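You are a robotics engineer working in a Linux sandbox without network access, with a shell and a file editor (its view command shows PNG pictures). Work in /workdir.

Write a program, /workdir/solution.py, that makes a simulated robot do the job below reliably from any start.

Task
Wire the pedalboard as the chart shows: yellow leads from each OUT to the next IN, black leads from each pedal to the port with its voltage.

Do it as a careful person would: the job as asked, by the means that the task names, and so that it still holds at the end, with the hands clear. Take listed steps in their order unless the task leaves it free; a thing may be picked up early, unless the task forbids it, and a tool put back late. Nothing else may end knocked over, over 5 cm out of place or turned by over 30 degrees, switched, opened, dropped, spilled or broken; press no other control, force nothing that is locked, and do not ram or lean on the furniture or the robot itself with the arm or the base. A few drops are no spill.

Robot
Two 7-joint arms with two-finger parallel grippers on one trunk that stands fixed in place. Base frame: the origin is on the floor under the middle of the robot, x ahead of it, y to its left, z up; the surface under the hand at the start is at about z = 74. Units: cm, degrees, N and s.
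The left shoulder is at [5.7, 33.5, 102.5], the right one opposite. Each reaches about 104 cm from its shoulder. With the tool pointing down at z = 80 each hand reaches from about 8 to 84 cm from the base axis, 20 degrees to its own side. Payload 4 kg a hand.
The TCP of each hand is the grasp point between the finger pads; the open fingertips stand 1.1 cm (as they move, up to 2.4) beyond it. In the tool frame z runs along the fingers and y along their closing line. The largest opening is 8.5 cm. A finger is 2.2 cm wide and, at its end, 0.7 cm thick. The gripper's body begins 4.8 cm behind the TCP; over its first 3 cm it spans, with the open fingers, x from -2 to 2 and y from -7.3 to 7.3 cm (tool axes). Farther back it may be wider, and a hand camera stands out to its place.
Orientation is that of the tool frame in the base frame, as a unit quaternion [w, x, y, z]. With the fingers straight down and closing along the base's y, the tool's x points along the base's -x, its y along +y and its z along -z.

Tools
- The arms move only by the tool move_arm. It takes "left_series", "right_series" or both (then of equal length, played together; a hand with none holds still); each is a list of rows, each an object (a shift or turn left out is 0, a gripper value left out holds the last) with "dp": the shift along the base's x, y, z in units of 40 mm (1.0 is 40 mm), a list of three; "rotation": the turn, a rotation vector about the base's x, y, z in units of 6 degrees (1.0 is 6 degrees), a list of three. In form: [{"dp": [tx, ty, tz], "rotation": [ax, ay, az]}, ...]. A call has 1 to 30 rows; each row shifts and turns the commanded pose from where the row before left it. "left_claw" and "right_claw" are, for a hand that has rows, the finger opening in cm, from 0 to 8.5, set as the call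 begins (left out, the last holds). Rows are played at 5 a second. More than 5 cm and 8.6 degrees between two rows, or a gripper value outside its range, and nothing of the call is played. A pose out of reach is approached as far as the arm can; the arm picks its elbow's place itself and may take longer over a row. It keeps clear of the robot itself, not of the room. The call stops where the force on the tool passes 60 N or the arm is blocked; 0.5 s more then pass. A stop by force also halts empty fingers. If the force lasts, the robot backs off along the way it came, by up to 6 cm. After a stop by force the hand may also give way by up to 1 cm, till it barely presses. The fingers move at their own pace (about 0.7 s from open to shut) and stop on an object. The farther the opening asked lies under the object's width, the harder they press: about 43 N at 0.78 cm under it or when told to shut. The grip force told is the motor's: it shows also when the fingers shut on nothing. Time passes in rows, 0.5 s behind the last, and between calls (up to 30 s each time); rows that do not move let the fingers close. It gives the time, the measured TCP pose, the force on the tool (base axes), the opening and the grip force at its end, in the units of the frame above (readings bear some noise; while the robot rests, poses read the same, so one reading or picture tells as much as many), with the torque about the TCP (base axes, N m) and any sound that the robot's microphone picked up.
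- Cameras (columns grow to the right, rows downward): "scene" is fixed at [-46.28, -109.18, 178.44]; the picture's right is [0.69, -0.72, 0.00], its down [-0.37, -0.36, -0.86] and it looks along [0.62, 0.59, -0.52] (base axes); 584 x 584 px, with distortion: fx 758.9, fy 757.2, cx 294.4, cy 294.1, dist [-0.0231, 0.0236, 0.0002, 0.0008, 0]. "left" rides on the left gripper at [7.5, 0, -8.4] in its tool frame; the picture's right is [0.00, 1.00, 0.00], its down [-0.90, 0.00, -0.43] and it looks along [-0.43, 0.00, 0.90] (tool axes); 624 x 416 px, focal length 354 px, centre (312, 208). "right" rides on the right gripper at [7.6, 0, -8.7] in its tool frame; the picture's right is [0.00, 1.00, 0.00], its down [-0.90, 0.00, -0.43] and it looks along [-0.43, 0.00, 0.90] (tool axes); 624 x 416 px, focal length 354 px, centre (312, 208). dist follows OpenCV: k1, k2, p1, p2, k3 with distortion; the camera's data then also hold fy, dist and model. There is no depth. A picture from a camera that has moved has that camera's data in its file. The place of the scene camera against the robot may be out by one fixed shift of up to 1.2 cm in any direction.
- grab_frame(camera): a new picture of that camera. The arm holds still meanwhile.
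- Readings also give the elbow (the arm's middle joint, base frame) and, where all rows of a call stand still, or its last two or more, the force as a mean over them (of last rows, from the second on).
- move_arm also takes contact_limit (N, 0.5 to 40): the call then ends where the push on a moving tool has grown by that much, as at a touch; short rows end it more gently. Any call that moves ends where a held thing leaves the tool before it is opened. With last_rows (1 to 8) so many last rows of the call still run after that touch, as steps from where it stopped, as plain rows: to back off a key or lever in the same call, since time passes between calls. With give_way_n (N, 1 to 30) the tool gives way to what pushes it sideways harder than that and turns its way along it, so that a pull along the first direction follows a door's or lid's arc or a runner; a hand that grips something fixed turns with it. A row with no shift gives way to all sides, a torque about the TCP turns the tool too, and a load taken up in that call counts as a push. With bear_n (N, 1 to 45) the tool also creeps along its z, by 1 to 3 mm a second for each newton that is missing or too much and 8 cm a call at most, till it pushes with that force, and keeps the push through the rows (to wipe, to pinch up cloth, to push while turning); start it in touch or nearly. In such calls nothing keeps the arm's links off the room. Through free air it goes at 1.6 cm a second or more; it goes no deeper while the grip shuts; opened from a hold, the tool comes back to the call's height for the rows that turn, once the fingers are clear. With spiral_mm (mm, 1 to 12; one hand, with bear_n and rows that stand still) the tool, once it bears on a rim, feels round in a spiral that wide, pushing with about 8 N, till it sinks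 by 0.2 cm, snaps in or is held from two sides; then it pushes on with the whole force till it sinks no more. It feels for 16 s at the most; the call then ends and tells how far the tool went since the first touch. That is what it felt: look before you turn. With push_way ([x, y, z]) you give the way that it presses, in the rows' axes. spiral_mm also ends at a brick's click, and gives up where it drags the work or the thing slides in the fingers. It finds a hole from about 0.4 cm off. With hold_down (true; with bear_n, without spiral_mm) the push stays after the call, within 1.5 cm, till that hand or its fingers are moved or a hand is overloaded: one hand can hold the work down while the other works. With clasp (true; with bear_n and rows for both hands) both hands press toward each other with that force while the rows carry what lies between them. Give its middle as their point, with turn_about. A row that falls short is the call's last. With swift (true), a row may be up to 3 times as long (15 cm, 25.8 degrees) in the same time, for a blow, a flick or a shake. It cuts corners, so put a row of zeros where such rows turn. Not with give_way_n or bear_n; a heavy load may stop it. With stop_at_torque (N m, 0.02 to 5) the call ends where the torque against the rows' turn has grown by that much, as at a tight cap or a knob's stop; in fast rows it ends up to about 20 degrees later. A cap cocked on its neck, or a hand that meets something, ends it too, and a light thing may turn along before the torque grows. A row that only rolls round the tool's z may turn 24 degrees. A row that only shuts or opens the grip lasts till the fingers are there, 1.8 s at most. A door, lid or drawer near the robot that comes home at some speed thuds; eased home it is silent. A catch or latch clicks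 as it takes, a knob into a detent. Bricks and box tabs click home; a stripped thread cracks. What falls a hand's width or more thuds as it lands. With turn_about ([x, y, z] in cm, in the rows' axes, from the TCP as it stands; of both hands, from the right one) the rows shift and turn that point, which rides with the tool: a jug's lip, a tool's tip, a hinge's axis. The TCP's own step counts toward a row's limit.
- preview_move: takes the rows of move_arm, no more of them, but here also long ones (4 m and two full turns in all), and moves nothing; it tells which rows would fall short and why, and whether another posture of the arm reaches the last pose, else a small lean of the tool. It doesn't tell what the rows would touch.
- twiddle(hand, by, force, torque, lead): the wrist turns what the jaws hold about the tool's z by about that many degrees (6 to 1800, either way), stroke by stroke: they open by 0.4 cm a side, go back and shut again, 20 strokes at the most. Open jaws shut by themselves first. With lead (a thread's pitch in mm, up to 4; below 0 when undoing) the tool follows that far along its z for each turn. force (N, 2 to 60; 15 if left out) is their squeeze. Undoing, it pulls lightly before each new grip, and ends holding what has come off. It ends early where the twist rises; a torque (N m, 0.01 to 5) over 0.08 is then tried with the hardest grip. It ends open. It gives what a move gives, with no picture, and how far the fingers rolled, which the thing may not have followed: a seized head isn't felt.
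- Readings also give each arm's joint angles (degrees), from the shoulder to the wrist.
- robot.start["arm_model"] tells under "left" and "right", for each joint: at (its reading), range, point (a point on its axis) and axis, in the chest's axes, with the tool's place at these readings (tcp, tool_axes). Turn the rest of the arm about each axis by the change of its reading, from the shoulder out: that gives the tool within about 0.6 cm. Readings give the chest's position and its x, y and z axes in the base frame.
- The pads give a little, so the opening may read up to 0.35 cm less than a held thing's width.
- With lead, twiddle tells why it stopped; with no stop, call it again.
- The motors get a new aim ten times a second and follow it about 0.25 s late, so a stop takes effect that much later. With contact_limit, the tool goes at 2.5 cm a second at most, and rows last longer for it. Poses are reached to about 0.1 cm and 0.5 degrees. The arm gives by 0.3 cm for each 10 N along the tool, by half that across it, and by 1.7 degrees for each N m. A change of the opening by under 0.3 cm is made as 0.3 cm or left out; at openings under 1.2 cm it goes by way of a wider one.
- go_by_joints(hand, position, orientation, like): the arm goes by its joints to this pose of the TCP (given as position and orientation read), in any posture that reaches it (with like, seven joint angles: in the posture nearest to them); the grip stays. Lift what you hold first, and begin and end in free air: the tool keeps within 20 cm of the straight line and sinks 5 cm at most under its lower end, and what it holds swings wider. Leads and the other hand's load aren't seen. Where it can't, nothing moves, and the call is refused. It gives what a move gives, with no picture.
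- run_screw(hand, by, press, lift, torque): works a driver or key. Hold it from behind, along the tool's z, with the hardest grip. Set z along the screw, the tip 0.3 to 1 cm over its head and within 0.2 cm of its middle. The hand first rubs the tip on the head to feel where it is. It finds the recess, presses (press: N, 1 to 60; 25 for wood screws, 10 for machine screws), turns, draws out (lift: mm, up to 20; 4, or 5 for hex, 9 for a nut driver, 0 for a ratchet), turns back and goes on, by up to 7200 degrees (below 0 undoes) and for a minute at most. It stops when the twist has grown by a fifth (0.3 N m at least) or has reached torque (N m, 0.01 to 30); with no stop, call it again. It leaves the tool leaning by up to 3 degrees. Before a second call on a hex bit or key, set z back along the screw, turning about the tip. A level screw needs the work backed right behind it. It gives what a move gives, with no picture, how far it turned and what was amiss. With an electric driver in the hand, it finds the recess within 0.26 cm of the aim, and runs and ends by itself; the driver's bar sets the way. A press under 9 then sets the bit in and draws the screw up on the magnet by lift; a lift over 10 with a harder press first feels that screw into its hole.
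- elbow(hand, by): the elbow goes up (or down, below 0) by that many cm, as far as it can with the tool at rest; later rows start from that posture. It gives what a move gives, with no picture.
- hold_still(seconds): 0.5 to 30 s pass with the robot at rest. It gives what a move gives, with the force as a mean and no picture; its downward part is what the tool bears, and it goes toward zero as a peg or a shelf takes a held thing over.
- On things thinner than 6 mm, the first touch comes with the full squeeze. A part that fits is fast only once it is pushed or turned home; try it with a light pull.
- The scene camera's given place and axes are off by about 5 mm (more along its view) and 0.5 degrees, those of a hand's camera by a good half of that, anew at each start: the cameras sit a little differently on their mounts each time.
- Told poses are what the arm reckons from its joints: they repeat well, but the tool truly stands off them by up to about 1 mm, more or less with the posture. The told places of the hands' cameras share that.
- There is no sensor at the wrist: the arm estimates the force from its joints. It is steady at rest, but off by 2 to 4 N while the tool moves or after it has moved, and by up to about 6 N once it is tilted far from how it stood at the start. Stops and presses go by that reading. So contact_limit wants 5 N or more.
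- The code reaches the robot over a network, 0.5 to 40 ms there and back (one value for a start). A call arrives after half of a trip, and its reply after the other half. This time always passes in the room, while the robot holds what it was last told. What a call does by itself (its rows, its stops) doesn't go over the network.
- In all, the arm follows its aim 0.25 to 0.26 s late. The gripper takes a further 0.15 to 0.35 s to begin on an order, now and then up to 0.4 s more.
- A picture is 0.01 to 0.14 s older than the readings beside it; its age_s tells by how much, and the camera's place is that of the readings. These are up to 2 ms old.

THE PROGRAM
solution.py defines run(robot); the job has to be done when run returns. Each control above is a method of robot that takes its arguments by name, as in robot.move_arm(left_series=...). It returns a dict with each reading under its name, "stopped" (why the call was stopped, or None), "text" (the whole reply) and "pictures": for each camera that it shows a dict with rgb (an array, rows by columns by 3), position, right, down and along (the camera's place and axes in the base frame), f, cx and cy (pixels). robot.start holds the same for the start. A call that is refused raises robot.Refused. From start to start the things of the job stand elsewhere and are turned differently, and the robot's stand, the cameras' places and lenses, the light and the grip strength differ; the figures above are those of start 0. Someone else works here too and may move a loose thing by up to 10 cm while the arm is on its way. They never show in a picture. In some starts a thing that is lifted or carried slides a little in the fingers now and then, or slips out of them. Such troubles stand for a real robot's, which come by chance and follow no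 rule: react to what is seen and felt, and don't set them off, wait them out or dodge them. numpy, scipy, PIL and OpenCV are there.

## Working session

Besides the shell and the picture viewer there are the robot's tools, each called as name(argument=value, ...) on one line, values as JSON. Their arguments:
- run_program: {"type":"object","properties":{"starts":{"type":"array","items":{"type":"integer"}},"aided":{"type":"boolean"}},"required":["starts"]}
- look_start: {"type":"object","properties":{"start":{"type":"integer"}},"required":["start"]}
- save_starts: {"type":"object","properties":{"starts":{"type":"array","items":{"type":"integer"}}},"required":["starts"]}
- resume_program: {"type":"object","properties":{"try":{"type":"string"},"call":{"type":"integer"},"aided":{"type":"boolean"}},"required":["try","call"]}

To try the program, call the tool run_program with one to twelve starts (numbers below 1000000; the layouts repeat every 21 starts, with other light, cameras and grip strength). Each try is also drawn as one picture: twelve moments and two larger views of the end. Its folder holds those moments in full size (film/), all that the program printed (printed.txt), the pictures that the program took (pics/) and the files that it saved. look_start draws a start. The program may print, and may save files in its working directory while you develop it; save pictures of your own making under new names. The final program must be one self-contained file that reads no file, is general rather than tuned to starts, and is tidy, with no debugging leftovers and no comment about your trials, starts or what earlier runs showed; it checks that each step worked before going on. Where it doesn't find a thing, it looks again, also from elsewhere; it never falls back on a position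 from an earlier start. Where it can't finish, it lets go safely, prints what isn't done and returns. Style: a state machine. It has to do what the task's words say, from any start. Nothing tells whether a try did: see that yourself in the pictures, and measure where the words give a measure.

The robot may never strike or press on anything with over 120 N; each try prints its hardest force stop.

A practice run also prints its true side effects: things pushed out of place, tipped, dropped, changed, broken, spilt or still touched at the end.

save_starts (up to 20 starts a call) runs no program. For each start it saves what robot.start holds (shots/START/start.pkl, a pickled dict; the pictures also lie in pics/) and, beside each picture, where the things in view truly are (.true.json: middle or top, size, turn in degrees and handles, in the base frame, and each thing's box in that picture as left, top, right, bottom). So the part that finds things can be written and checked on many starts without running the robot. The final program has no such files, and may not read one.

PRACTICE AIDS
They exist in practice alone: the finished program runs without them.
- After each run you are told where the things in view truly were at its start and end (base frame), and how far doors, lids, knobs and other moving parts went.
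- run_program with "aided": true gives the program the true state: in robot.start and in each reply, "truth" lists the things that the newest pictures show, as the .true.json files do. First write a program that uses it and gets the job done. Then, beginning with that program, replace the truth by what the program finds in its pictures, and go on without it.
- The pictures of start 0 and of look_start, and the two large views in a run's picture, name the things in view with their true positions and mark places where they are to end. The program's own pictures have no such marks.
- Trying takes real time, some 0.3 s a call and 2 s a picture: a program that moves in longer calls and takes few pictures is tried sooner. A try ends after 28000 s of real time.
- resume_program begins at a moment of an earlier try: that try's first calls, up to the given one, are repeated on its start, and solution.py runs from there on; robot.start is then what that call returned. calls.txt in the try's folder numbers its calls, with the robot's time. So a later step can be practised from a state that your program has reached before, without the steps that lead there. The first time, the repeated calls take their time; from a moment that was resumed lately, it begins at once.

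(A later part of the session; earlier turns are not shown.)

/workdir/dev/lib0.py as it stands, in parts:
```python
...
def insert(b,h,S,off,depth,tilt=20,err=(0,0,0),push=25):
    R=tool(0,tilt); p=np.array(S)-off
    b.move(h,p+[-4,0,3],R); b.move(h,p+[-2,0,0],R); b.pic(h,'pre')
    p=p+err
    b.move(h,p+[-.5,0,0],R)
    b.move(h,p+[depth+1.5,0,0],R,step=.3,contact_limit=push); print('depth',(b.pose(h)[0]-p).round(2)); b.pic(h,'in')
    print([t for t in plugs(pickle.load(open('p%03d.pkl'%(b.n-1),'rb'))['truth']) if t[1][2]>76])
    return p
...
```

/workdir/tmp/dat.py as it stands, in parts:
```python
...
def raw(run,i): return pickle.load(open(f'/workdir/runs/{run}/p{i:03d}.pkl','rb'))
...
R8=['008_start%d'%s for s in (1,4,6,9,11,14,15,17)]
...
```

```bash
cd /workdir && cat src/e_leads.py dev/spy.py dev/g1.py dev/build.py tmp/dat.py tmp/t_lead.py
```

```text
# ---------------------------------------------------------------- seeing the leads

BODY, RELIEF = 3.1, 1.0             # lengths of a plug's body and of the sleeve behind it


@dataclass(frozen=True)
class Kind:
    """A kind of lead."""
    name: str
    tip: float                      # length of the metal tip
    radius: float
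    sleeve_radius: float
    cable_radius: float
    cable_length: float


PATCH = Kind("yellow", 3.0, 0.7, 0.48, 0.27, 28.5)
POWER = Kind("black", 0.9, 0.55, 0.38, 0.175, 32.8)
KINDS = (PATCH, POWER)


@dataclass(frozen=True, eq=False)
class Plug:
    """A plug, by the middle of its body; socket is where it is seated, if anywhere."""
    kind: Kind
    middle: np.ndarray
    yaw: float
    pitch: float = 0.0
    socket: Socket = None
    match: float = 1.0

    @classmethod
    def seated(cls, kind, socket):
        return cls(kind, socket.mouth - BODY / 2 * INWARD, 0.0, socket=socket)

    @property
    def axis(self):
        return heading(self.yaw, self.pitch)

    def at(self, ahead):
        return self.middle + np.multiply.outer(ahead, self.axis)

    @property
    def tip(self):
        return self.at(BODY / 2 + self.kind.tip)

    @property
    def rear(self):
        return self.at(-BODY / 2 - RELIEF)

    def outline(self, eye, rays):
        """How deep rays from an eye pass inside the plug's body, sleeve and cable end; below 0 they miss."""
        axis, offset = self.axis, eye - self.middle
        slope = rays @ axis
        sine = np.sqrt(np.maximum(1 - slope ** 2, 1e-4))
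        aside = np.abs(rays @ np.cross(axis, offset)) / sine
        along = (offset @ axis - (rays @ offset) * slope) / sine ** 2
        kind, depth = self.kind, -np.inf
        for radius, back, front in ((kind.radius, -BODY / 2, BODY / 2),
                                    (kind.sleeve_radius - 0.04, -BODY / 2 - RELIEF / 2, 0.0),
                                    (kind.sleeve_radius - 0.11, -BODY / 2 - RELIEF, 0.0),
                                    (kind.cable_radius, -BODY / 2 - RELIEF - 5.0, 0.0)):
            bulge = np.sqrt(np.maximum(radius ** 2 - aside ** 2, 1e-4)) * np.abs(slope)
            depth = np.maximum(depth, np.minimum(radius - aside, np.minimum(front - along, along - back) * sine + bulge))
        return depth


@dataclass(eq=False)
class Lead:
    """A cable's course with the plugs seen at its ends; it starts at the first of them."""
    kind: Kind
    plugs: list
    course: np.ndarray

    @property
    def anchors(self):
        return [plug for plug in self.plugs if plug.socket]

    @property
    def loose(self):
        return [plug for plug in self.plugs if not plug.socket]


class TopView:
    """A picture laid flat on the table, with maps of how much each spot looks like each kind of lead."""
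    HEIGHT = 0.4

    def __init__(self, picture, board, middle, half_size, cell=0.1):
        self.picture, self.cell = picture, cell
        self.corner = np.array([middle[0] - half_size[0], middle[1] - half_size[1], self.HEIGHT])
        self.points = grid(self.corner, cell * INWARD, cell * LEFTWARD, *(int(2 * half / cell) for half in half_size))
        rgb = picture.sample(picture.rgb, self.points) + 1.0
        hidden = np.zeros(rgb.shape[:2], np.uint8)
        for low, high in board.boxes:
            corners = self.flatten(np.array(list(itertools.product(*zip(low, high)))))
            cv2.fillConvexPoly(hidden, cv2.convexHull(self.cells(corners).round().astype(np.int32)), 1)
        self.valid = picture.shows(self.points) & (board.margin(self.points) > 0.3) & (hidden == 0)
        bare = np.where(self.valid[..., None], rgb, np.median(rgb[self.valid], axis=0) if self.valid.any() else 1.0)
        bare = cv2.resize(bare, None, fx=cell / 0.4, fy=cell / 0.4, interpolation=cv2.INTER_AREA)
        bare = cv2.medianBlur(np.clip(bare, 1, 255).astype(np.uint8), 15).astype(np.float32)
        red, _, blue = np.moveaxis(rgb / cv2.resize(cv2.blur(bare, (5, 5)), rgb.shape[1::-1]), -1, 0)
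        self.maps = {PATCH: np.clip((red - blue) / np.maximum(red, 0.55) / 0.7, 0, 1) * self.valid,
                     POWER: np.clip((0.9 - np.maximum(red, blue)) / 0.6, 0, 1) * self.valid}

    def flatten(self, points, height=HEIGHT):
        """Where the camera's rays through points reach a height."""
        eye = self.picture.eye
        return eye + (points - eye) * (eye[2] - np.asarray(height))[..., None] / np.maximum(eye[2] - points[..., 2:], 1.0)

    def cells(self, points):
        return ((points[..., :2] - self.corner[:2]) / self.cell)[..., ::-1]

    def read(self, image, points, outside=0.0):
        """A map's values at flat points, given in rows and columns."""
        return cv2.remap(image.astype(np.float32, copy=False), self.cells(points).astype(np.float32), None,
                         cv2.INTER_LINEAR, borderMode=cv2.BORDER_CONSTANT, borderValue=outside)

    def patch(self, plug, step):
        """The rays, map values and weights around a plug."""
        along, across = np.mgrid[-3.2:2.6:step, -1.3:1.31:step]
        points = self.flatten(plug.at(along) + across[..., None] * heading(plug.yaw + 90.0))
        return (unit(points - self.picture.eye).reshape(-1, 3), self.read(self.maps[plug.kind], points).ravel(),
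                self.read(self.valid, points).ravel())

    def plugs(self, kind):
        """What looks like loose plugs of a kind, best first."""
        thick = cv2.GaussianBlur(self.maps[kind], (0, 0), 0.4 / self.cell)
        peaks = (thick > 0.55) & (thick == cv2.dilate(thick, np.ones((int(1.5 / self.cell) | 1,) * 2, np.uint8)))
        spots = self.points[peaks][np.argsort(-thick[peaks])[:40]]
        shifts, yaws = (values.ravel() for values in np.meshgrid(np.arange(-1.2, 1.3, 0.3), np.arange(0.0, 360.0, 10.0)))
        along, across = (values.ravel() for values in np.mgrid[-3.4:2.8:0.2, -1.2:1.21:0.2])
        model = Plug(kind, np.zeros(3), 0.0).outline(100 * UP, unit(np.stack([along, across, 0 * along - 100], -1)))
        model = 0.5 + 0.5 * np.tanh(model / 0.15)
        model = unit(model - model.mean())
        offsets = ((shifts[:, None] + along)[..., None] * heading(yaws)[:, None]
                   + across[:, None] * heading(yaws + 90.0)[:, None])
        found = []
        for spot in spots:
            if any(gap(spot, self.flatten(plug.middle)) < 0.9 and plug.match > 0.9 for plug in found):
                continue
            seen = self.read(self.maps[kind], spot + offsets)
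            match = unit(seen - seen.mean(1, keepdims=True)) @ model
            best = match.argmax()
            if match[best] > 0.55:
                middle = self.flatten(spot + shifts[best] * heading(yaws[best]), kind.radius)
                found.append(fit_plug(Plug(kind, middle, wrap(yaws[best])), [self], lying=True))
        kept = []
        for plug in sorted(found, key=lambda plug: -plug.match):
            if plug.match > 0.68 and not any(overlap(plug, better) for better in kept):
                kept.append(plug)
        return kept

    def trace(self, plug):
        """Smooth ways along the cable from a plug: for each cm the places, bearings, costs and parents."""
        kind = plug.kind
        sight = np.maximum(self.maps[kind] / (0.7 if kind is PATCH else 0.55), 0.6 * self.maps[KINDS[kind is PATCH]])
        miss = np.where(self.valid, 3.0 * (1 - np.minimum(sight, 1)) ** 2, BLIND_COST).astype(np.float32)
        turns = np.arange(-30.0, 31.0, 6.0)
        places = self.flatten(plug.rear)[None] + np.arange(-0.6, 0.61, 0.2)[:, None] * heading(plug.yaw + 90.0)
        steps = [(places, np.full(7, plug.yaw + 180.0), (np.arange(-0.6, 0.61, 0.2) / 0.4) ** 2, None)]
        for _ in range(int(kind.cable_length) + 8):
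            places, bearings, costs, _ = steps[-1]
            bearings = bearings[:, None] + turns
            ahead = heading(bearings)
            costs = costs[:, None] + (turns / 22.0) ** 2 + sum(
                self.read(miss, places[:, None] + share * ahead, BLIND_COST) for share in (0.5, 1.0)) / 2
            places, bearings, costs = (places[:, None] + ahead).reshape(-1, 3), bearings.ravel(), costs.ravel()
            order = np.argsort(costs)
            cells = np.floor(np.column_stack([places[order, :2] / 0.25, bearings[order] / 12.0])) @ [1e6, 1e3, 1.0]
            best = order[np.sort(np.unique(cells, return_index=True)[1])[:400]]
            steps.append((places[best], bearings[best], costs[best], best // len(turns)))
        return steps

    def course(self, steps, step, index, anchors):
        """The traced way that ends at a step's state, raised where it runs up to seated plugs."""
        points = []
        for places, _, _, parents in steps[step::-1]:
            points.append(places[index])
            index = index if parents is None else parents[index]
        points, along = np.array(points[::-1]), np.arange(step + 1.0)
        rise = sum(np.cos(np.minimum(np.abs(along - end), 16.0) * np.pi / 32) ** 2 for end in anchors)
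        return self.flatten(points, 0.25 + np.minimum(rise + 0 * along, 1.0) * (SOCKET_H - 0.25))


BLIND_COST = 0.8                    # for a cm of cable that a picture can't show


def overlap(a, b):
    """Whether two plugs are the same thing seen twice."""
    return gap(a.at(np.array([-1.0, 0.0, 1.0]))[:, None], b.at(np.array([-1.0, 0.0, 1.0]))).min() < 0.8


def fit_plug(guess, views, lying=False):
    """The plug's pose that best explains the views; a lying plug is taken to be flat on the table."""
    patches = [view.patch(guess, 1.2 * view.cell) for view in views]

    def pose(values):
        return replace(guess, middle=guess.middle + values[:3], yaw=guess.yaw + 10 * values[3],
                       pitch=guess.pitch + 10 * values[4])

    def renders(values):
        return [0.5 + 0.5 * np.tanh(pose(values).outline(view.picture.eye, rays) / (1.4 * view.cell))
                for view, (rays, _, _) in zip(views, patches)]

    def misfit(values):
        plug, stiffness = pose(values), 30.0 if lying else 0.3
        return np.concatenate([*((values[5] * model - seen) * weight
                                 for model, (_, seen, weight) in zip(renders(values), patches)),
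                               stiffness * np.array([plug.middle[2] - plug.kind.radius, plug.pitch / 10]), 0.05 * values[:4]])

    fit = least_squares(misfit, [0, 0, 0, 0, 0, 1.0], loss="cauchy", f_scale=0.3, max_nfev=12, diff_step=None)
    matches = [np.corrcoef(model[weight > 0.5], seen[weight > 0.5] + 1e-6 * model[weight > 0.5])[0, 1]
               if weight @ model > 0.6 * model.sum() else 0.0
               for model, (_, seen, weight) in zip(renders(fit.x), patches)]
    return replace(pose(fit.x), match=min(matches))


def join(view, steps, start, end):
    """The cheapest traced way from one plug to another: its cost, step and state."""
    seated = bool(start.socket) + bool(end.socket)
    length, spread = start.kind.cable_length + 1.5 * seated, 1.2 + seated
    goal, best = view.flatten(end.rear), (np.inf, 0, 0)
    for step in range(int(length - 3 * spread), len(steps)):
        places, bearings, costs, _ = steps[step]
        offset = goal - places
        ahead = np.clip(offset @ end.axis, -0.5, 0.5)
        total = (costs + (gap(offset, ahead[:, None] * end.axis) / (0.5 if end.socket else 0.35)) ** 2
                 + (wrap(bearings - end.yaw) / 25.0) ** 2 + ((step + ahead - length) / spread) ** 2)
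        best = min(best, (total.min(), step, total.argmin()))
    return best


def find_leads(views, kind, seated, partners):
    """The leads of a kind; seated lists the sockets that hold its plugs, partners those known to share a lead."""
    sightings = [(plug.match - 0.004 * gap(plug.middle, view.picture.eye), plug)
                 for view in views for plug in view.plugs(kind)]
    plugs = [Plug.seated(kind, socket) for socket in seated]
    for _, plug in sorted(sightings, key=lambda sighting: -sighting[0]):
        if len(plugs) < 9 and not any(overlap(plug, known) for known in plugs):
            plugs.append(plug)
    traces = {(plug, view): view.trace(plug) for plug in plugs for view in views if view.picture.shows(plug.rear)}

    def worth(plug):
        return 30.0 if plug.socket else 20.0 + 80.0 * (plug.match - 0.9)

    options = []
    for a, b in itertools.combinations(plugs, 2):
        ways = [(*join(view, steps, start, end), view, start, end)
                for (plug, view), steps in traces.items() for start, end in ((a, b), (b, a)) if plug is start]
        if ways:
            cost, step, index, view, start, end = min(ways, key=lambda way: way[0])
            course = view.course(traces[start, view], step, index, [0] * bool(start.socket) + [step] * bool(end.socket))
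            known = 12.0 * ({a.socket, b.socket} in partners)
            options.append((cost - worth(a) - worth(b) - known, Lead(kind, [start, end], course)))
    for (plug, view), steps in traces.items():
        step = int(kind.cable_length)
        course = view.course(steps, step, 0, [0] * bool(plug.socket))
        options.append((steps[step][2][0] + 6.0 - worth(plug), Lead(kind, [plug], course)))
    options = sorted((option for option in options if option[0] < 0), key=lambda option: option[0])[:30]
    best_cost, best = 0.0, []
    for chosen in itertools.chain.from_iterable(itertools.combinations(options, count) for count in (1, 2, 3)):
        used = [plug for _, lead in chosen for plug in lead.plugs]
        cost = sum(cost for cost, _ in chosen)
        if cost < best_cost and len(set(used)) == len(used):
            best_cost, best = cost, [lead for _, lead in chosen]
    return best

class Spy:
    """Development wrapper: logs calls and saves pictures."""
    def __init__(s, robot):
        import pickle
        s.r = robot; s.start = robot.start; s.Refused = robot.Refused; s.n = 0; s.c = 0; s.last = dict(robot.start); s.pickle = pickle; s.arms = None; s.tag = ''
    def __getattr__(s, name):
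        def call(**kw):
            rep = getattr(s.r, name)(**kw); s.c += 1
            if name == 'preview_move':
                if 'fall short' in rep['text']: print('   #%d preview:' % s.c, rep['text'][:260].replace('\n', ' '))
                return rep
            s.last.update(rep)
            if name == 'grab_frame':
                cam = kw['camera']; d = dict(rep['pictures'][cam]); d.update(cam=cam, tag=s.tag, truth=rep.get('truth'), reading={k: v for k, v in s.last.items() if k.startswith(('left_', 'right_'))})
                if s.arms and cam != 'scene':
                    f = s.arms.frames[cam]; d.update(frame=(f.origin.copy(), f.yaw), mount=s.arms.mounts[cam].copy())
                s.pickle.dump(d, open('p%03d.pkl' % s.n, 'wb')); print('   #%d pic %d %s %s' % (s.c, s.n, cam, s.tag)); s.n += 1
                return rep
            out = '   #%d t=%.1f %s' % (s.c, rep['time'], name[:4])
            for h in HANDS:
                if h + '_series' in kw or kw.get('hand') == h:
                    p = s.arms.pose(h) if False else None
                    w, x, y, z = rep[h + '_orientation']; f = s.arms.frames[h]
                    p = Pose.of(f.local(rep[h + '_position']), f.axes @ Rotation.from_quat([x, y, z, w]).as_matrix())
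                    out += ' %s%s %s op%.2f F%s q%s' % (h[0], p.place.round(2), p.angles.round(1), rep[h + '_opening'], np.round(np.array(rep[h + '_force']) @ f.axes.T).astype(int), np.round(rep[h + '_joint angles']).astype(int))
            extra = [l for l in rep['text'].split('\n') if not l.startswith(('left_', 'right_', 'chest', 'time', 'stopped', 'stops so far'))]
            print(' '.join(out.split()).join(['   ', '']), {k: v for k, v in kw.items() if k in ('contact_limit', 'bear_n')} or '', (rep['stopped'] or '')[:150], extra or '')
            return rep
        return call
def run(robot):
    robot = Spy(robot); arms = Arms(robot); robot.arms = arms
    for h in HANDS: arms.take_work_posture(h)
    pictures = []
    for yaw in (0, 35, -30):
        arms.move({h: [Pose(np.array([42.0, SIDE[h] * 24, 38]), SIDE[h] * yaw, 22)] for h in HANDS})
        robot.tag = 'overview'; pictures += [arms.picture(h) for h in HANDS]
        frame = rough_board(pictures); print(frame)
        if frame: break
    arms.frames = {h: Frame(frame.origin + ROUGH_TABLE_Z * UP, frame.yaw) for h in HANDS}
    def look(poses, tag):
        poses = {h: p for h, p in poses.items() if arms.slack(h, p) > 0}
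        if not poses: return
        print(arms.move({h: [p] for h, p in poses.items()})); robot.tag = tag
        for h in poses: arms.picture(h)
    look({h: viewpoint(np.array([22.0, 3 + SIDE[h] * 8, 20]), -SIDE[h] * 12, 48, 55, 6) for h in HANDS}, 'chart')
    for yaw, tilt, dist in ((0, 25, 32), (-35, 25, 25), (0, 35, 24), (35, 25, 25), (0, 0, 28)):
        look({h: viewpoint(np.array([0, SIDE[h] * 18 + 2, SOCKET_H]), yaw, tilt, dist) for h in HANDS}, 'cal')
    look({'left': Pose(np.array([-25.0, 16, 41]), 0, 8), 'right': Pose(np.array([-25.0, -30, 41]), 0, 8)}, 'post')
    robot.grab_frame(camera='scene')
import glob,sys
def core(): return ''.join(open(f).read() for f in sorted(glob.glob('/workdir/src/*.py')))
def load():
    import types; m=types.ModuleType('sol'); sys.modules['sol']=m; exec(compile(core(),'sol','exec'),m.__dict__); return m
if __name__=='__main__':
    open('/workdir/solution.py','w').write(core()+''.join('\n'+open(f).read() for f in sys.argv[1:]))
import sys; sys.path.insert(0,'/workdir/dev'); import build; S=build.load()
import pickle,glob,numpy as np,cv2
np.set_printoptions(suppress=True,linewidth=200,precision=2)
def raw(run,i): return pickle.load(open(f'/workdir/runs/{run}/p{i:03d}.pkl','rb'))
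def pic(d):
    if d['cam']=='scene': return None
    p=S.Picture(d['cam'],d,d['reading'][d['cam']+'_opening'],S.Frame(*d['frame']),d['mount']); p.d=d; return p
def pics(run,tag=None):
    D=[pickle.load(open(f,'rb')) for f in sorted(glob.glob(f'/workdir/runs/{run}/p[0-9]*.pkl'))]
    return [pic(d) for d in D if d['cam']!='scene' and (tag is None or d['tag']==tag)]
R8=['008_start%d'%s for s in (1,4,6,9,11,14,15,17)]
def calpics(run,tag):
    F,M=pickle.load(open(f'/workdir/runs/{run}/cal.pkl','rb')); P=pics(run,tag)
    for p in P: p.frame=S.Frame(*F[p.hand]); p.locate(p.frame,M[p.hand])
    return P
def board():
    V=dict(zip([(p,l) for p in S.PEDALS[:2] for l in('IN','power','OUT')]+[('grey',l) for l in('9V','18V','12V')]+[('green',l) for l in('IN','power','OUT')]+[('brown','IN')],[28.9,25.8,22.7,16.9,13.8,10.7,3.8,0,-3.8,-10.7,-13.8,-16.9,-24.2]))
    return S.Board({k:S.Socket(k[0],k[1],v) for k,v in V.items()})
def draw(view,leads,extra=()):
    im=(view.picture.sample(view.picture.rgb,view.points)*np.where(view.valid,1,.6)[...,None]).astype(np.uint8).copy()
    C=lambda p:tuple(int(x) for x in view.cells(view.flatten(np.asarray(p,float))).round())
    for p in extra: cv2.circle(im,C(p.middle),4,(255,255,255),1)
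    for i,l in enumerate(leads):
        col=[(255,0,0),(0,160,0),(0,0,255)][i%3]
        for a,b in zip(l.course,l.course[1:]): cv2.line(im,C(a),C(b),col,1)
        for p in l.plugs: cv2.line(im,C(p.rear),C(p.tip),col,1); cv2.circle(im,C(p.tip),3,col,-1)
    return np.ascontiguousarray(im[::-1,::-1])
def truth_plugs(p):
    out=[]
    for t in p.d['truth'] or []:
        if 'plug' in t['name']: out.append((S.PATCH if 'patch' in t['name'] else S.POWER,np.array(t['centre']),t['yaw']+90,t['tilt']))
    return out
from dat import *
import time
out=[]
for run in R8:
    B=board(); P=calpics(run,'post'); ok=B.find_edges(P); t=time.time()
    V=[S.TopView(p,B,(-8,p.eye[1]),(15,47)) for p in P]; t1=time.time()
    L=[l for k in S.KINDS for l in S.find_leads(V,k,[],[])]
    print(run,ok,np.round([B.front,B.left,B.right],1),'%.1f %.1f'%(t1-t,time.time()-t1),[[round(p.match,2) for p in l.plugs] for l in L])
    T=[t for p in P for t in truth_plugs(p)]; E=[]
    for l in L:
        for p in l.plugs:
            c=P[0].frame.base((p.tip+p.rear)/2); k,m,y,_=min(T,key=lambda t:S.gap(t[1],c))
            if S.gap(m,c)<2: E.append([*(c-m)[:2],(p.yaw+P[0].frame.yaw-y+90)%180-90])
    print('    err max',np.abs(E).max(0),'all',[[round(p.match,2) for p in v.plugs(k)] for v in V for k in S.KINDS])
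    row=[draw(v,L) for v in V]; out.append(np.hstack((row+[row[0]*0])[:2]))
cv2.imwrite('tmp/v.png',np.vstack([out[i] for i in (0,2,4,5,6,7)])[:,:,::-1])
```

```bash
cd /workdir && ls runs && python3 tmp/t_lead.py 2>&1 | tail -30; cat tmp/kin.py; cat dev/e5.py; cat dev/lib0.py | head -120
```

```text
003_start0
004_start0
005_start0
006_start0
007_start0
008_start1
008_start11
008_start14
008_start15
008_start17
008_start4
008_start6
008_start9
008_start1 True [-30.8  60.4 -62.4] 0.1 1.2 [[np.float64(0.99), np.float64(0.98)], [np.float64(0.98), np.float64(0.98)], [np.float64(0.97), np.float64(0.97)], [np.float64(0.96), np.float64(0.94)], [np.float64(0.94), np.float64(0.94)], [np.float64(0.93), np.float64(0.95)]]
    err max [0.1  0.22 2.28] all [[np.float64(0.99), np.float64(0.98), np.float64(0.98), np.float64(0.98), np.float64(0.97), np.float64(0.97)], [np.float64(0.91), np.float64(0.9), np.float64(0.9)], [np.float64(0.96), np.float64(0.95), np.float64(0.95)], [np.float64(0.96), np.float64(0.95), np.float64(0.94), np.float64(0.94), np.float64(0.94), np.float64(0.93), np.float64(0.87), np.float64(0.68)]]
008_start4 True [-31.   61.4 -62.2] 0.1 1.1 [[np.float64(0.98), np.float64(0.98)], [np.float64(0.99), np.float64(0.98)], [np.float64(0.98), np.float64(0.98)], [np.float64(0.92), np.float64(0.94)], [np.float64(0.93), np.float64(0.93)], [np.float64(0.93), np.float64(0.9)]]
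    err max [0.38 0.16 0.61] all [[np.float64(0.99), np.float64(0.98), np.float64(0.98), np.float64(0.98), np.float64(0.98), np.float64(0.98)], [np.float64(0.93), np.float64(0.92), np.float64(0.9), np.float64(0.76)], [np.float64(0.95), np.float64(0.95), np.float64(0.95)], [np.float64(0.94), np.float64(0.93), np.float64(0.93), np.float64(0.93), np.float64(0.92), np.float64(0.9)]]
008_start6 True [-30.   48.2 -39.2] 0.0 0.7 [[np.float64(0.99), np.float64(0.99)], [np.float64(0.99), np.float64(0.99)], [np.float64(0.99), np.float64(0.99)], [np.float64(0.95)], [np.float64(0.94)], [np.float64(0.96)]]
    err max [0.24 0.22 1.12] all [[np.float64(0.99), np.float64(0.99), np.float64(0.99), np.float64(0.99), np.float64(0.99), np.float64(0.99)], [np.float64(0.96), np.float64(0.95), np.float64(0.94), np.float64(0.92), np.float64(0.89), np.float64(0.81), np.float64(0.79)]]
008_start9 True [-27.4  56.6 -62.6] 0.1 1.3 [[np.float64(0.99), np.float64(0.99)], [np.float64(0.99), np.float64(0.99)], [np.float64(0.99), np.float64(0.99)], [np.float64(0.95), np.float64(0.94)], [np.float64(0.91), np.float64(0.94)], [np.float64(0.87), np.float64(0.93)]]
    err max [0.92 0.65 1.4 ] all [[np.float64(0.99), np.float64(0.99), np.float64(0.99), np.float64(0.99), np.float64(0.99), np.float64(0.99)], [np.float64(0.95), np.float64(0.92), np.float64(0.87), np.float64(0.73)], [np.float64(0.95), np.float64(0.83)], [np.float64(0.94), np.float64(0.94), np.float64(0.94), np.float64(0.93), np.float64(0.91), np.float64(0.87), np.float64(0.85), np.float64(0.82), np.float64(0.72)]]
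008_start11 True [-27.8  58.2 -61.8] 0.1 1.2 [[np.float64(0.97), np.float64(0.98)], [np.float64(0.99), np.float64(0.96)], [np.float64(0.96)], [np.float64(0.94), np.float64(0.97)], [np.float64(0.94), np.float64(0.93)], [np.float64(0.77), np.float64(0.97)]]
    err max [0.5  0.24 1.17] all [[np.float64(0.99), np.float64(0.98), np.float64(0.97), np.float64(0.96), np.float64(0.96), np.float64(0.73)], [np.float64(0.94), np.float64(0.93), np.float64(0.81), np.float64(0.76)], [np.float64(0.95), np.float64(0.91)], [np.float64(0.97), np.float64(0.97), np.float64(0.94), np.float64(0.93), np.float64(0.91), np.float64(0.91), np.float64(0.82), np.float64(0.77)]]
008_start14 True [-30.6  59.4 -62.2] 0.1 1.2 [[np.float64(0.99), np.float64(0.99)], [np.float64(0.99), np.float64(0.99)], [np.float64(0.89), np.float64(0.99)], [np.float64(0.94), np.float64(0.95)], [np.float64(0.94), np.float64(0.93)], [np.float64(0.93), np.float64(0.91)]]
    err max [0.42 0.27 4.59] all [[np.float64(0.99), np.float64(0.99), np.float64(0.99), np.float64(0.99), np.float64(0.99), np.float64(0.89), np.float64(0.8)], [np.float64(0.95), np.float64(0.94), np.float64(0.93), np.float64(0.92), np.float64(0.82)], [np.float64(0.96), np.float64(0.95), np.float64(0.73)], [np.float64(0.95), np.float64(0.94), np.float64(0.93), np.float64(0.93), np.float64(0.92), np.float64(0.91), np.float64(0.85)]]
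008_start15 True [-30.4  58.2 -62.4] 0.1 1.0 [[np.float64(0.99), np.float64(0.99)], [np.float64(0.93), np.float64(0.99)], [np.float64(0.99)], [np.float64(0.94), np.float64(0.97)], [np.float64(0.96), np.float64(0.85)], [np.float64(0.79), np.float64(0.97)]]
    err max [0.22 0.33 0.78] all [[np.float64(0.99), np.float64(0.99), np.float64(0.99), np.float64(0.99), np.float64(0.93)], [np.float64(0.94), np.float64(0.9), np.float64(0.75)], [np.float64(0.96), np.float64(0.95)], [np.float64(0.97), np.float64(0.97), np.float64(0.96), np.float64(0.94), np.float64(0.85), np.float64(0.79)]]
008_start17 True [-29.2  62.2 -62.2] 0.1 1.2 [[np.float64(0.99), np.float64(0.99)], [np.float64(0.99), np.float64(0.98)], [np.float64(0.98), np.float64(0.99)], [np.float64(0.95), np.float64(0.96)], [np.float64(0.96), np.float64(0.95)], [np.float64(0.93), np.float64(0.96)]]
    err max [0.32 0.62 0.83] all [[np.float64(0.99), np.float64(0.99), np.float64(0.99), np.float64(0.99), np.float64(0.98), np.float64(0.98)], [np.float64(0.96), np.float64(0.95), np.float64(0.95), np.float64(0.78), np.float64(0.7)], [np.float64(0.95), np.float64(0.95), np.float64(0.94)], [np.float64(0.96), np.float64(0.96), np.float64(0.95), np.float64(0.94), np.float64(0.93), np.float64(0.86)]]
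import sys; sys.path.insert(0,'dev'); import build; S=build.load()
import pickle,numpy as np
exec(open('dev/lib0.py').read().split('class Bot:')[0])
d=pickle.load(open('shots/1/start.pkl','rb')); chest=np.array(d['chest position'])
C={h:Chain(d['arm_model'][h],chest) for h in S.HANDS}
def swivel(h,q):
    p,R,P,A=C[h].fk(q); a=S.unit(P[5]-P[1]); e=P[3]-P[1]; e-=a*(e@a); up=S.unit(S.UP-a*a[2]); out=np.cross(up,a)*S.SIDE[h]
    return np.degrees(np.arctan2(e@out,e@up))
def follow(h,q,a,b,n=25,W=np.ones(7)):
    for k in range(1,n+1):
        t=a.toward(b,k/n); q,e=C[h].ik(t.place,t.axes,q)
    return q,e
if __name__=='__main__':
    P=S.Pose; A=np.array
    seq=[P(A([44,-36,106.])),P(A([42,-24,112.]),0,22),P(A([70.7-16.76,-6.6-13.21,115]),12,48),P(A([70.7-14.3,-6.6-16,94]),0,25),P(A([70.7-11.5,-6.6-13.9,92.2]),-13.8,25),P(A([70.7-9.9,-6.6-16,87.4]),0,35),P(A([70.7-7.3,-6.6-21.2,89.5]),35,25),P(A([70.7-5.44,-6.6-17.7,93.2]),12,8),P(A([70.7-25,-6.6-30,115]),0,8)]
    q=A([-57,30,-82,91,-150,-86,-27.]); q,_=C['right'].ik(seq[0].place,seq[0].axes,q)
    for a,b in zip(seq,seq[1:]): q,e=follow('right',q,a,b); print(q.round(),round(swivel('right',q)))
    for q in ([-57,30,-82,91,-150,-86,-27],[-81,16,-118,102,-151,-68,-42],[-78,14,-107,109,-138,-33,-39],[-25,33,-58,108,-121,-44,-64],[-11,36,-49,101,-118,-49,-81],[-8,35,-33,115,-86,-26,-99],[-42,58,-75,96,-117,-49,-12],[-20,54,-65,71,-128,-75,-28],[-62,26,-89,80,-151,-91,-22]): print(q,round(swivel('right',A(q,float))))
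def pick2(b,h,c,yaw,L,tilt,ahead=.35):
    c=np.array(c); front=c+heading(yaw)*(L/2-(3.0 if L>6 else 1.0)); R=tool(yaw,tilt); t=math.radians(tilt)
    p=front-heading(yaw)*(ahead+2.38*math.sin(t)+1.1*math.cos(t)); p[2]=74.0+2.38*math.cos(t)+1.1*math.sin(t)
    b.move(h,p+[0,0,12],R,claw=2.4); b.move(h,p+[0,0,5],R); b.pic(h,'hover')
    b.move(h,p+[0,0,.6],R); b.move(h,p+[0,0,-.3],R,step=.15,contact_limit=6)
    p[2]=b.pose(h)[0][2]+.08; b.move(h,p,R); b.move(h,p,R,claw=0); b.pic(h,'shut')
    pp=b.pose(h)[0]; b.move(h,p+[0,0,6],R)
    return np.array([(front-pp)@heading(yaw)+(3.0 if L>6 else 1.0),0,c[2]-pp[2]])
def spiral(b,h,S,off,tilt,err,force,w=4):
    R=tool(0,tilt); p=np.array(S)-off
    b.move(h,p+[-2,0,0],R,quiet=True); b.pic(h,'pre')
    p=p+err
    b.move(h,p+[-.3,0,0],R)
    rep=b.take(b.r.move_arm(**{h+'_series':[{}]*3},bear_n=force,spiral_mm=w,push_way=[1,0,0]))
    print('ERR',err,'t',rep['time'],'depth',(b.pose(h)[0]-p+err).round(2),b.last[h+'_force'],rep['stopped'],[l for l in rep['text'].split('\n') if not l.startswith(('left_','right_','chest','time','stopped'))],[k for k in rep if not k.startswith(('left_','right_','chest'))]); b.pic(h,'in')
    print([t for t in plugs(pickle.load(open('p%03d.pkl'%(b.n-1),'rb'))['truth']) if t[1][2]>76])
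    b.cmd[h]=b.pose(h)
    return p-err
def run(robot):
    b=Bot2(robot)
    b.home('left',[45,38,103],tool(0,0)); b.home('right',[45,-38,103],tool(0,0))
    b.move('right',[55,-20,95],tool(0,12))
    off=pick2(b,'right',[61.8,-5.1,74.55],93,5.0,12)
    b.move('right',[62,-3,84],tool(93,12)); b.move('right',[62,-3,84],tool(0,12))
    for err in ((0,0,0),(0,.15,0),(0,0,-.15),(0,0,.2),(0,-.3,0)):
        p=spiral(b,'right',[70.75,-2.55,78.1],off,12,np.array(err),20)
        if err[1]!=-.3: b.move('right',b.cmd['right'][0]+[-2.5,0,0],step=.3)
    letgo(b,'right',1.9)
    b.move('right',[45,-38,103],tool(0,0))
    b.move('left',[55,20,95],tool(0,12))
    off=pick2(b,'left',[62.6,6,74.7],-94,7.1,12)
    b.move('left',[61,14,84],tool(0,12))
    for err in ((0,0,0),(0,.15,0),(0,0,-.15),(0,0,.2),(0,-.3,0)):
        p=spiral(b,'left',[70.65,14.53,78.06],off,12,np.array(err),25)
        if err[1]!=-.3: b.move('left',b.cmd['left'][0]+[-4.5,0,0],step=.3)
    letgo(b,'left',2.2)
    survey(b,'left',10)
import math, time, pickle
import numpy as np, cv2
from scipy.spatial.transform import Rotation as Rot

def Rz(a): return Rot.from_euler('z',a,degrees=True).as_matrix()
def Ry(a): return Rot.from_euler('y',a,degrees=True).as_matrix()
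DOWN=np.diag([-1.,1.,-1.])
def tool(yaw,tilt): return Rz(yaw)@Ry(-tilt)@DOWN
def qmat(q): return Rot.from_quat([q[1],q[2],q[3],q[0]]).as_matrix()
def matq(R):
    x,y,z,w=Rot.from_matrix(R).as_quat(); return [float(w),float(x),float(y),float(z)]

class Chain:
    def __init__(s,m,chest):
        s.q0=np.array(m['at']); s.pt=np.array(m['point'])+chest; s.ax=np.array(m['axis']); s.ax/=np.linalg.norm(s.ax,axis=1)[:,None]
        s.tcp=np.array(m['tcp'])+chest; s.R=np.array(m['tool_axes']).T; s.rng=np.array(m['range'])
    def fk(s,q):
        R=np.eye(3); t=np.zeros(3); P=[];A=[]
        for i in range(7):
            P.append(R@s.pt[i]+t); A.append(R@s.ax[i])
            Ri=Rot.from_rotvec(s.ax[i]*np.radians(q[i]-s.q0[i])).as_matrix()
            t=t+R@(s.pt[i]-Ri@s.pt[i]); R=R@Ri
        return R@s.tcp+t,R@s.R,np.array(P),np.array(A)
    def ik(s,p,R,q,n=60):
        q=np.array(q,float)
        for _ in range(n):
            pp,RR,P,A=s.fk(q)
            e=np.r_[p-pp,30*Rot.from_matrix(R@RR.T).as_rotvec()]
            if np.linalg.norm(e)<0.02: break
            J=np.vstack([np.cross(A,pp-P).T,30*A.T])
            d=J.T@np.linalg.solve(J@J.T+4*np.eye(6),e)
            d=np.degrees(d); d*=min(1,15/np.abs(d).max())
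            q=np.clip(q+d,s.rng[:,0],s.rng[:,1])
        return q,np.linalg.norm(e)

class Bot:
    def __init__(s,robot):
        s.r=robot; s.last=robot.start; s.n=0; s.log=[]
    def take(s,rep):
        s.last={**s.last,**rep}; return rep
    def pose(s,h): return np.array(s.last[h+'_position'],float),qmat(s.last[h+'_orientation'])
    def rows(s,h,p,R,step=3.0,turn=6.0,start=None):
        p0,R0=start or s.pose(h)
        dp=np.array(p)-p0; rv=Rot.from_matrix(R@R0.T).as_rotvec(degrees=True)
        n=max(1,math.ceil(max(np.linalg.norm(dp)/step,np.linalg.norm(rv)/turn)))
        return [{'dp':(dp/n/4).tolist(),'rotation':(rv/n/6).tolist()}]*n
    def move(s,h,p,R=None,claw=None,step=3.0,turn=6.0,**kw):
        if R is None: R=s.pose(h)[1]
        rows=s.rows(h,p,R,step,turn)
        for i in range(0,len(rows),30):
            a={h+'_series':rows[i:i+30],**kw}
            if claw is not None: a[h+'_claw']=claw
            t=time.time()
            rep=s.take(s.r.move_arm(**a))
            if rep['stopped']: break
        s.say(h,p,R,rep,time.time()-t)
        return rep
    def say(s,h,p,R,rep,dt=0):
        pp,RR=s.pose(h)
        print('t=%.1f'%rep['time'],h,'at',pp.round(2),'err',(pp-p).round(2),'rot',Rot.from_matrix(RR@R.T).as_rotvec(degrees=True).round(1),'q',np.round(s.last[h+'_joint angles']).astype(int),'F',s.last[h+'_force'],'op',s.last[h+'_opening'],s.last[h+'_grasp_force'],'stop',rep['stopped'],'wall %.1f'%dt, list(rep.get('pictures',{}) or {}))
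    def pic(s,cam,tag=''):
        t=time.time()
        rep=s.r.grab_frame(camera=cam)
        pic=rep['pictures'][cam]
        d=dict(pic); d['tag']=tag; d['cam']=cam
        for h in ('left','right'):
            d['pose_'+h]=s.pose(h); d[h+'_opening']=s.last[h+'_opening']
        d['truth']=rep.get('truth')
        pickle.dump(d,open('p%03d.pkl'%s.n,'wb')); print('pic',s.n,cam,tag,'wall %.1f'%(time.time()-t)); s.n+=1
        return pic
def flip(b,h):
    p,R=b.pose(h)
    q=np.array(b.last[h+'_joint angles']); q[4]-=180*np.sign(q[4]); q[5]*=-1; q[6]-=180*np.sign(q[6])
    rep=b.take(b.r.go_by_joints(hand=h,position=p.tolist(),orientation=matq(R),like=q.tolist())); b.say(h,p,R,rep)
def view(target,yaw,tilt,dist,row=180):
    R=tool(yaw,tilt); a=math.atan((row-208)/354.4)+math.atan2(.4307,.9025)
    ray=R@np.array([-math.sin(a),0,math.cos(a)])
    return np.array(target)-dist*ray-R@np.array([7.5,0,-8.4]),R
def plugs(pic):
    return [(t['name'],t['centre'],t['yaw'],t['tilt']) for t in pic if 'plug' in t['name']]
class Bot2(Bot):
    def __init__(s,robot):
        super().__init__(robot); s.cmd={h:s.pose(h) for h in('left','right')}; s.truth={}
    def move(s,h,p,R=None,claw=None,step=3.0,turn=6.0,quiet=False,**kw):
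        if R is None: R=s.cmd[h][1]
        rows=s.rows(h,p,R,step,turn,start=s.cmd[h])
        for i in range(0,len(rows),30):
            a={h+'_series':rows[i:i+30],**kw}
            if claw is not None: a[h+'_claw']=claw
            t=time.time()
            rep=s.take(s.r.move_arm(**a))
            if rep['stopped']: break
        s.cmd[h]=s.pose(h) if rep['stopped'] else (np.array(p,float),R)
        pp,RR=s.pose(h)
        if not quiet: print('t=%.1f'%rep['time'],h[0],pp.round(2),'err',(pp-p).round(2),Rot.from_matrix(RR@R.T).as_rotvec(degrees=True).round(1),'F',s.last[h+'_force'],'op',s.last[h+'_opening'],'stop',(rep['stopped'] or '')[:40],[l for l in rep['text'].split('\n') if not l.startswith(('left','right','chest','time','stopped'))])
        return rep
    def home(s,h,p,R):
        rep=s.take(s.r.go_by_joints(hand=h,position=list(p),orientation=matq(R),like=[-41,35,-76,98,-140,-68,-44])); s.say(h,np.array(p),R,rep); s.cmd[h]=(np.array(p,float),R)
def heading(yaw): return np.array([math.cos(math.radians(yaw)),math.sin(math.radians(yaw)),0])
def tplug(truth,near):
    P=[t for t in truth if 'plug' in t['name']]; t=min(P,key=lambda t:np.linalg.norm(np.array(t['centre'][:2])-near))
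    C=np.array([c for l in truth if 'lead' in l['name'] for c in l['corners']]); c=np.array(t['centre'])
    d=c-C[np.linalg.norm(C-c,axis=1).argmin()]; yaw=t['yaw']+90
    if heading(yaw)@d<0: yaw+=180
    print('plug',t['name'],c,yaw,t['tilt'],math.degrees(math.atan2(d[1],d[0])))
    return c,(yaw+180)%360-180,t['size'][2]
def pick(b,h,near,tilt=20,back=1.9):
    c,yaw,L=tplug(b.last['truth'],near)
    front=c+heading(yaw)*(L/2-(3.0 if L>6 else 1.0)); R=tool(yaw,tilt)
    p=front-heading(yaw)*(back+2.15*math.sin(math.radians(tilt))); p[2]=74.0+2.38*math.cos(math.radians(tilt))+1.1*math.sin(math.radians(tilt))
    b.move(h,p+[0,0,12],R,claw=2.6); b.move(h,p+[0,0,5],R); b.pic(h,'hover')
    b.move(h,p+[0,0,.8],R); b.move(h,p+[0,0,-.3],R,step=.25,contact_limit=6)
    p[2]=b.pose(h)[0][2]+.12; b.move(h,p,R); b.move(h,p,R,claw=0); b.pic(h,'shut')
    pp=b.pose(h)[0]; b.move(h,p+[0,0,6],R)
    return np.array([(front-pp)@heading(yaw)+(3.0 if L>6 else 1.0),0,c[2]-pp[2]])
def survey(b,h,y):
    b.move(h,[56,y,101],tool(0,0),claw=8.5); d=b.pic(h,'top'); b.last['truth']=b.take(b.r.grab_frame(camera='scene'))['truth']+pickle.load(open('p%03d.pkl'%(b.n-1),'rb'))['truth']
def insert(b,h,S,off,depth,tilt=20,err=(0,0,0),push=25):
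    R=tool(0,tilt); p=np.array(S)-off
    b.move(h,p+[-4,0,3],R); b.move(h,p+[-2,0,0],R); b.pic(h,'pre')
```

View /workdir/tmp/v.png

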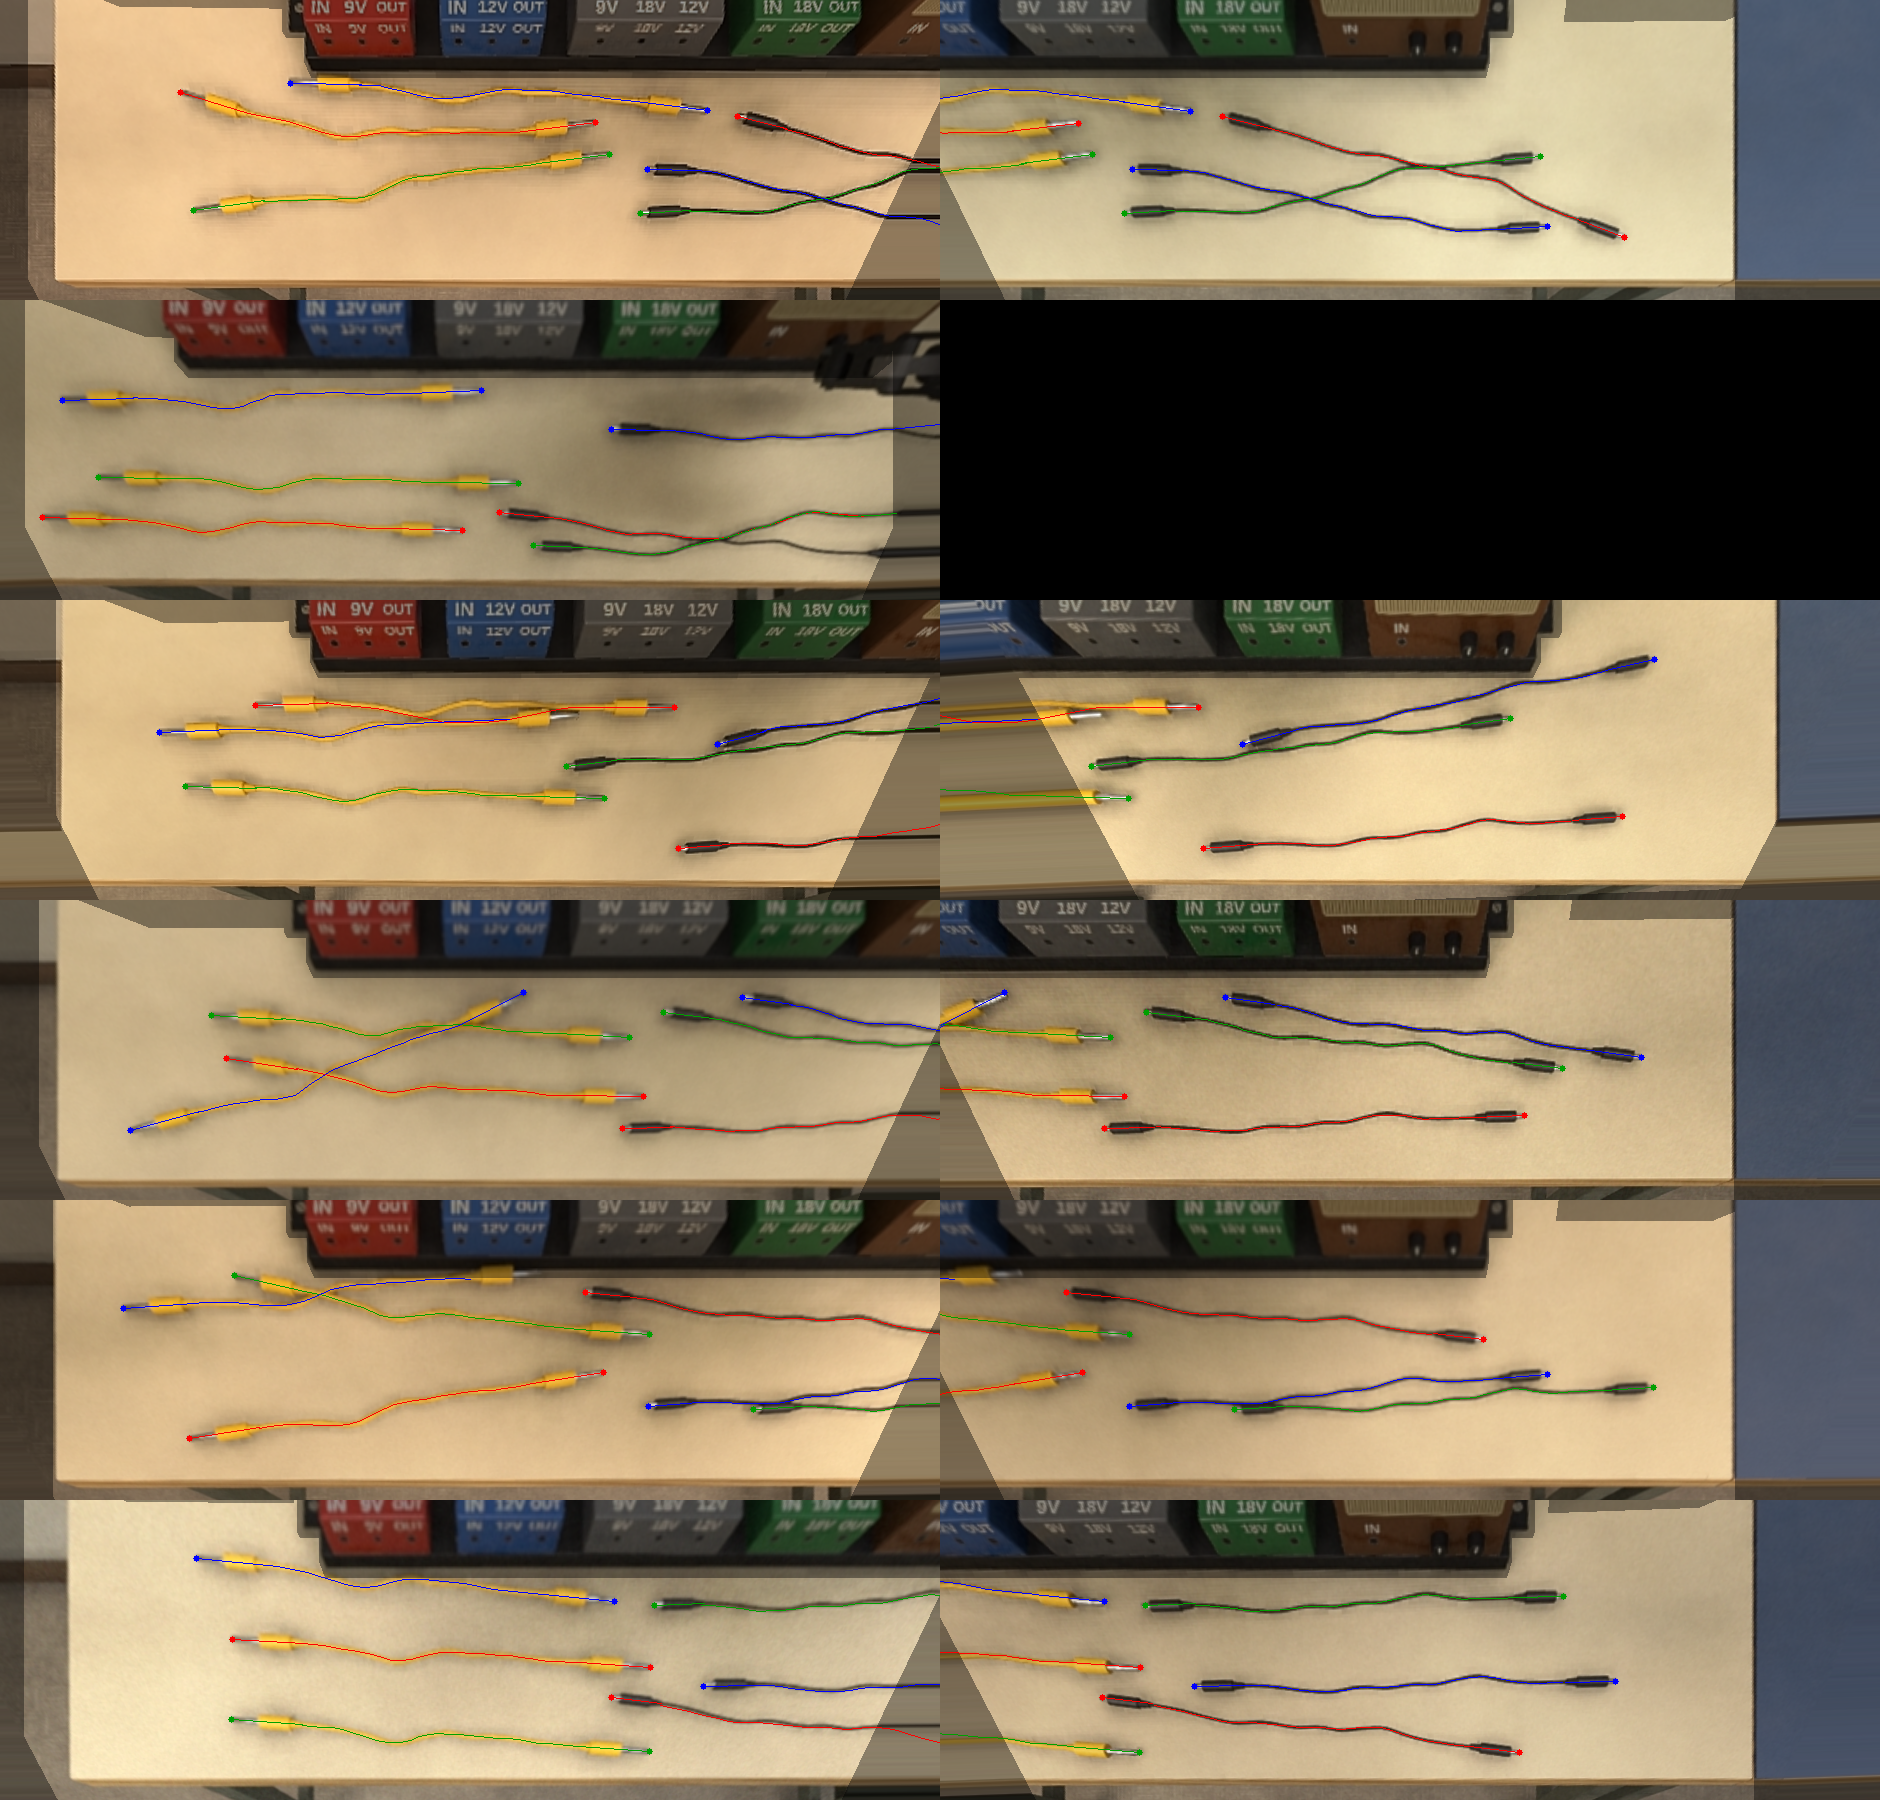

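```bash
cd /workdir && cat tmp/mm.py && ls runs/008_start1 && python3 -c "
import sys; sys.path.insert(0,'tmp')
from dat import *
for r in R8[:3]:
    print(r,[(i,raw(r,i)['tag'],raw(r,i)['cam']) for i in range(len(glob.glob('runs/%s/p[0-9]*.pkl'%r)))])
"
```

```text
import sys,pickle,cv2,numpy as np
# usage: mm.py cols scale run:idx,idx ...
cols=int(sys.argv[1]); sc=float(sys.argv[2]); ims=[]
for a in sys.argv[3:]:
    run,idx=a.split(':')
    for i in idx.split(','):
        d=pickle.load(open(f'runs/{run}/p{int(i):03d}.pkl','rb')); im=np.ascontiguousarray(d['rgb'][:,:,::-1])
        if d['cam']!='scene': im=cv2.rotate(im,cv2.ROTATE_180)
        else: im=cv2.resize(im[97:486],(624,416))
        im=cv2.resize(im,None,fx=sc,fy=sc,interpolation=cv2.INTER_CUBIC if sc>1 else cv2.INTER_AREA)
        cv2.putText(im,run.split('start')[-1]+':'+i+' '+d['cam'][0]+' '+str(d.get('tag','')),(5,18),0,.55,(255,0,255),2); ims.append(im)
while len(ims)%cols: ims.append(np.zeros_like(ims[0]))
cv2.imwrite('tmp/v.png',np.vstack([np.hstack(ims[i:i+cols]) for i in range(0,len(ims),cols)]))
cal.pkl
calls.txt
film
film.png
p000.pkl
p001.pkl
p002.pkl
p003.pkl
p004.pkl
p005.pkl
p006.pkl
p007.pkl
p008.pkl
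p009.pkl
p010.pkl
p011.pkl
p012.pkl
p013.pkl
p014.pkl
p015.pkl
p016.pkl
pics
printed.txt
solution.py
008_start1 [(0, 'overview', 'left'), (1, 'overview', 'right'), (2, 'chart', 'left'), (3, 'chart', 'right'), (4, 'cal', 'left'), (5, 'cal', 'right'), (6, 'cal', 'left'), (7, 'cal', 'right'), (8, 'cal', 'left'), (9, 'cal', 'right'), (10, 'cal', 'left'), (11, 'cal', 'right'), (12, 'cal', 'left'), (13, 'cal', 'right'), (14, 'post', 'left'), (15, 'post', 'right'), (16, 'post', 'scene')]
008_start4 [(0, 'overview', 'left'), (1, 'overview', 'right'), (2, 'chart', 'left'), (3, 'chart', 'right'), (4, 'cal', 'left'), (5, 'cal', 'right'), (6, 'cal', 'left'), (7, 'cal', 'right'), (8, 'cal', 'left'), (9, 'cal', 'right'), (10, 'cal', 'left'), (11, 'cal', 'right'), (12, 'cal', 'left'), (13, 'cal', 'right'), (14, 'post', 'left'), (15, 'post', 'right'), (16, 'post', 'scene')]
008_start6 [(0, 'overview', 'left'), (1, 'overview', 'right'), (2, 'chart', 'left'), (3, 'chart', 'right'), (4, 'cal', 'left'), (5, 'cal', 'right'), (6, 'cal', 'left'), (7, 'cal', 'right'), (8, 'cal', 'left'), (9, 'cal', 'left'), (10, 'post', 'left'), (11, 'post', 'scene')]
```

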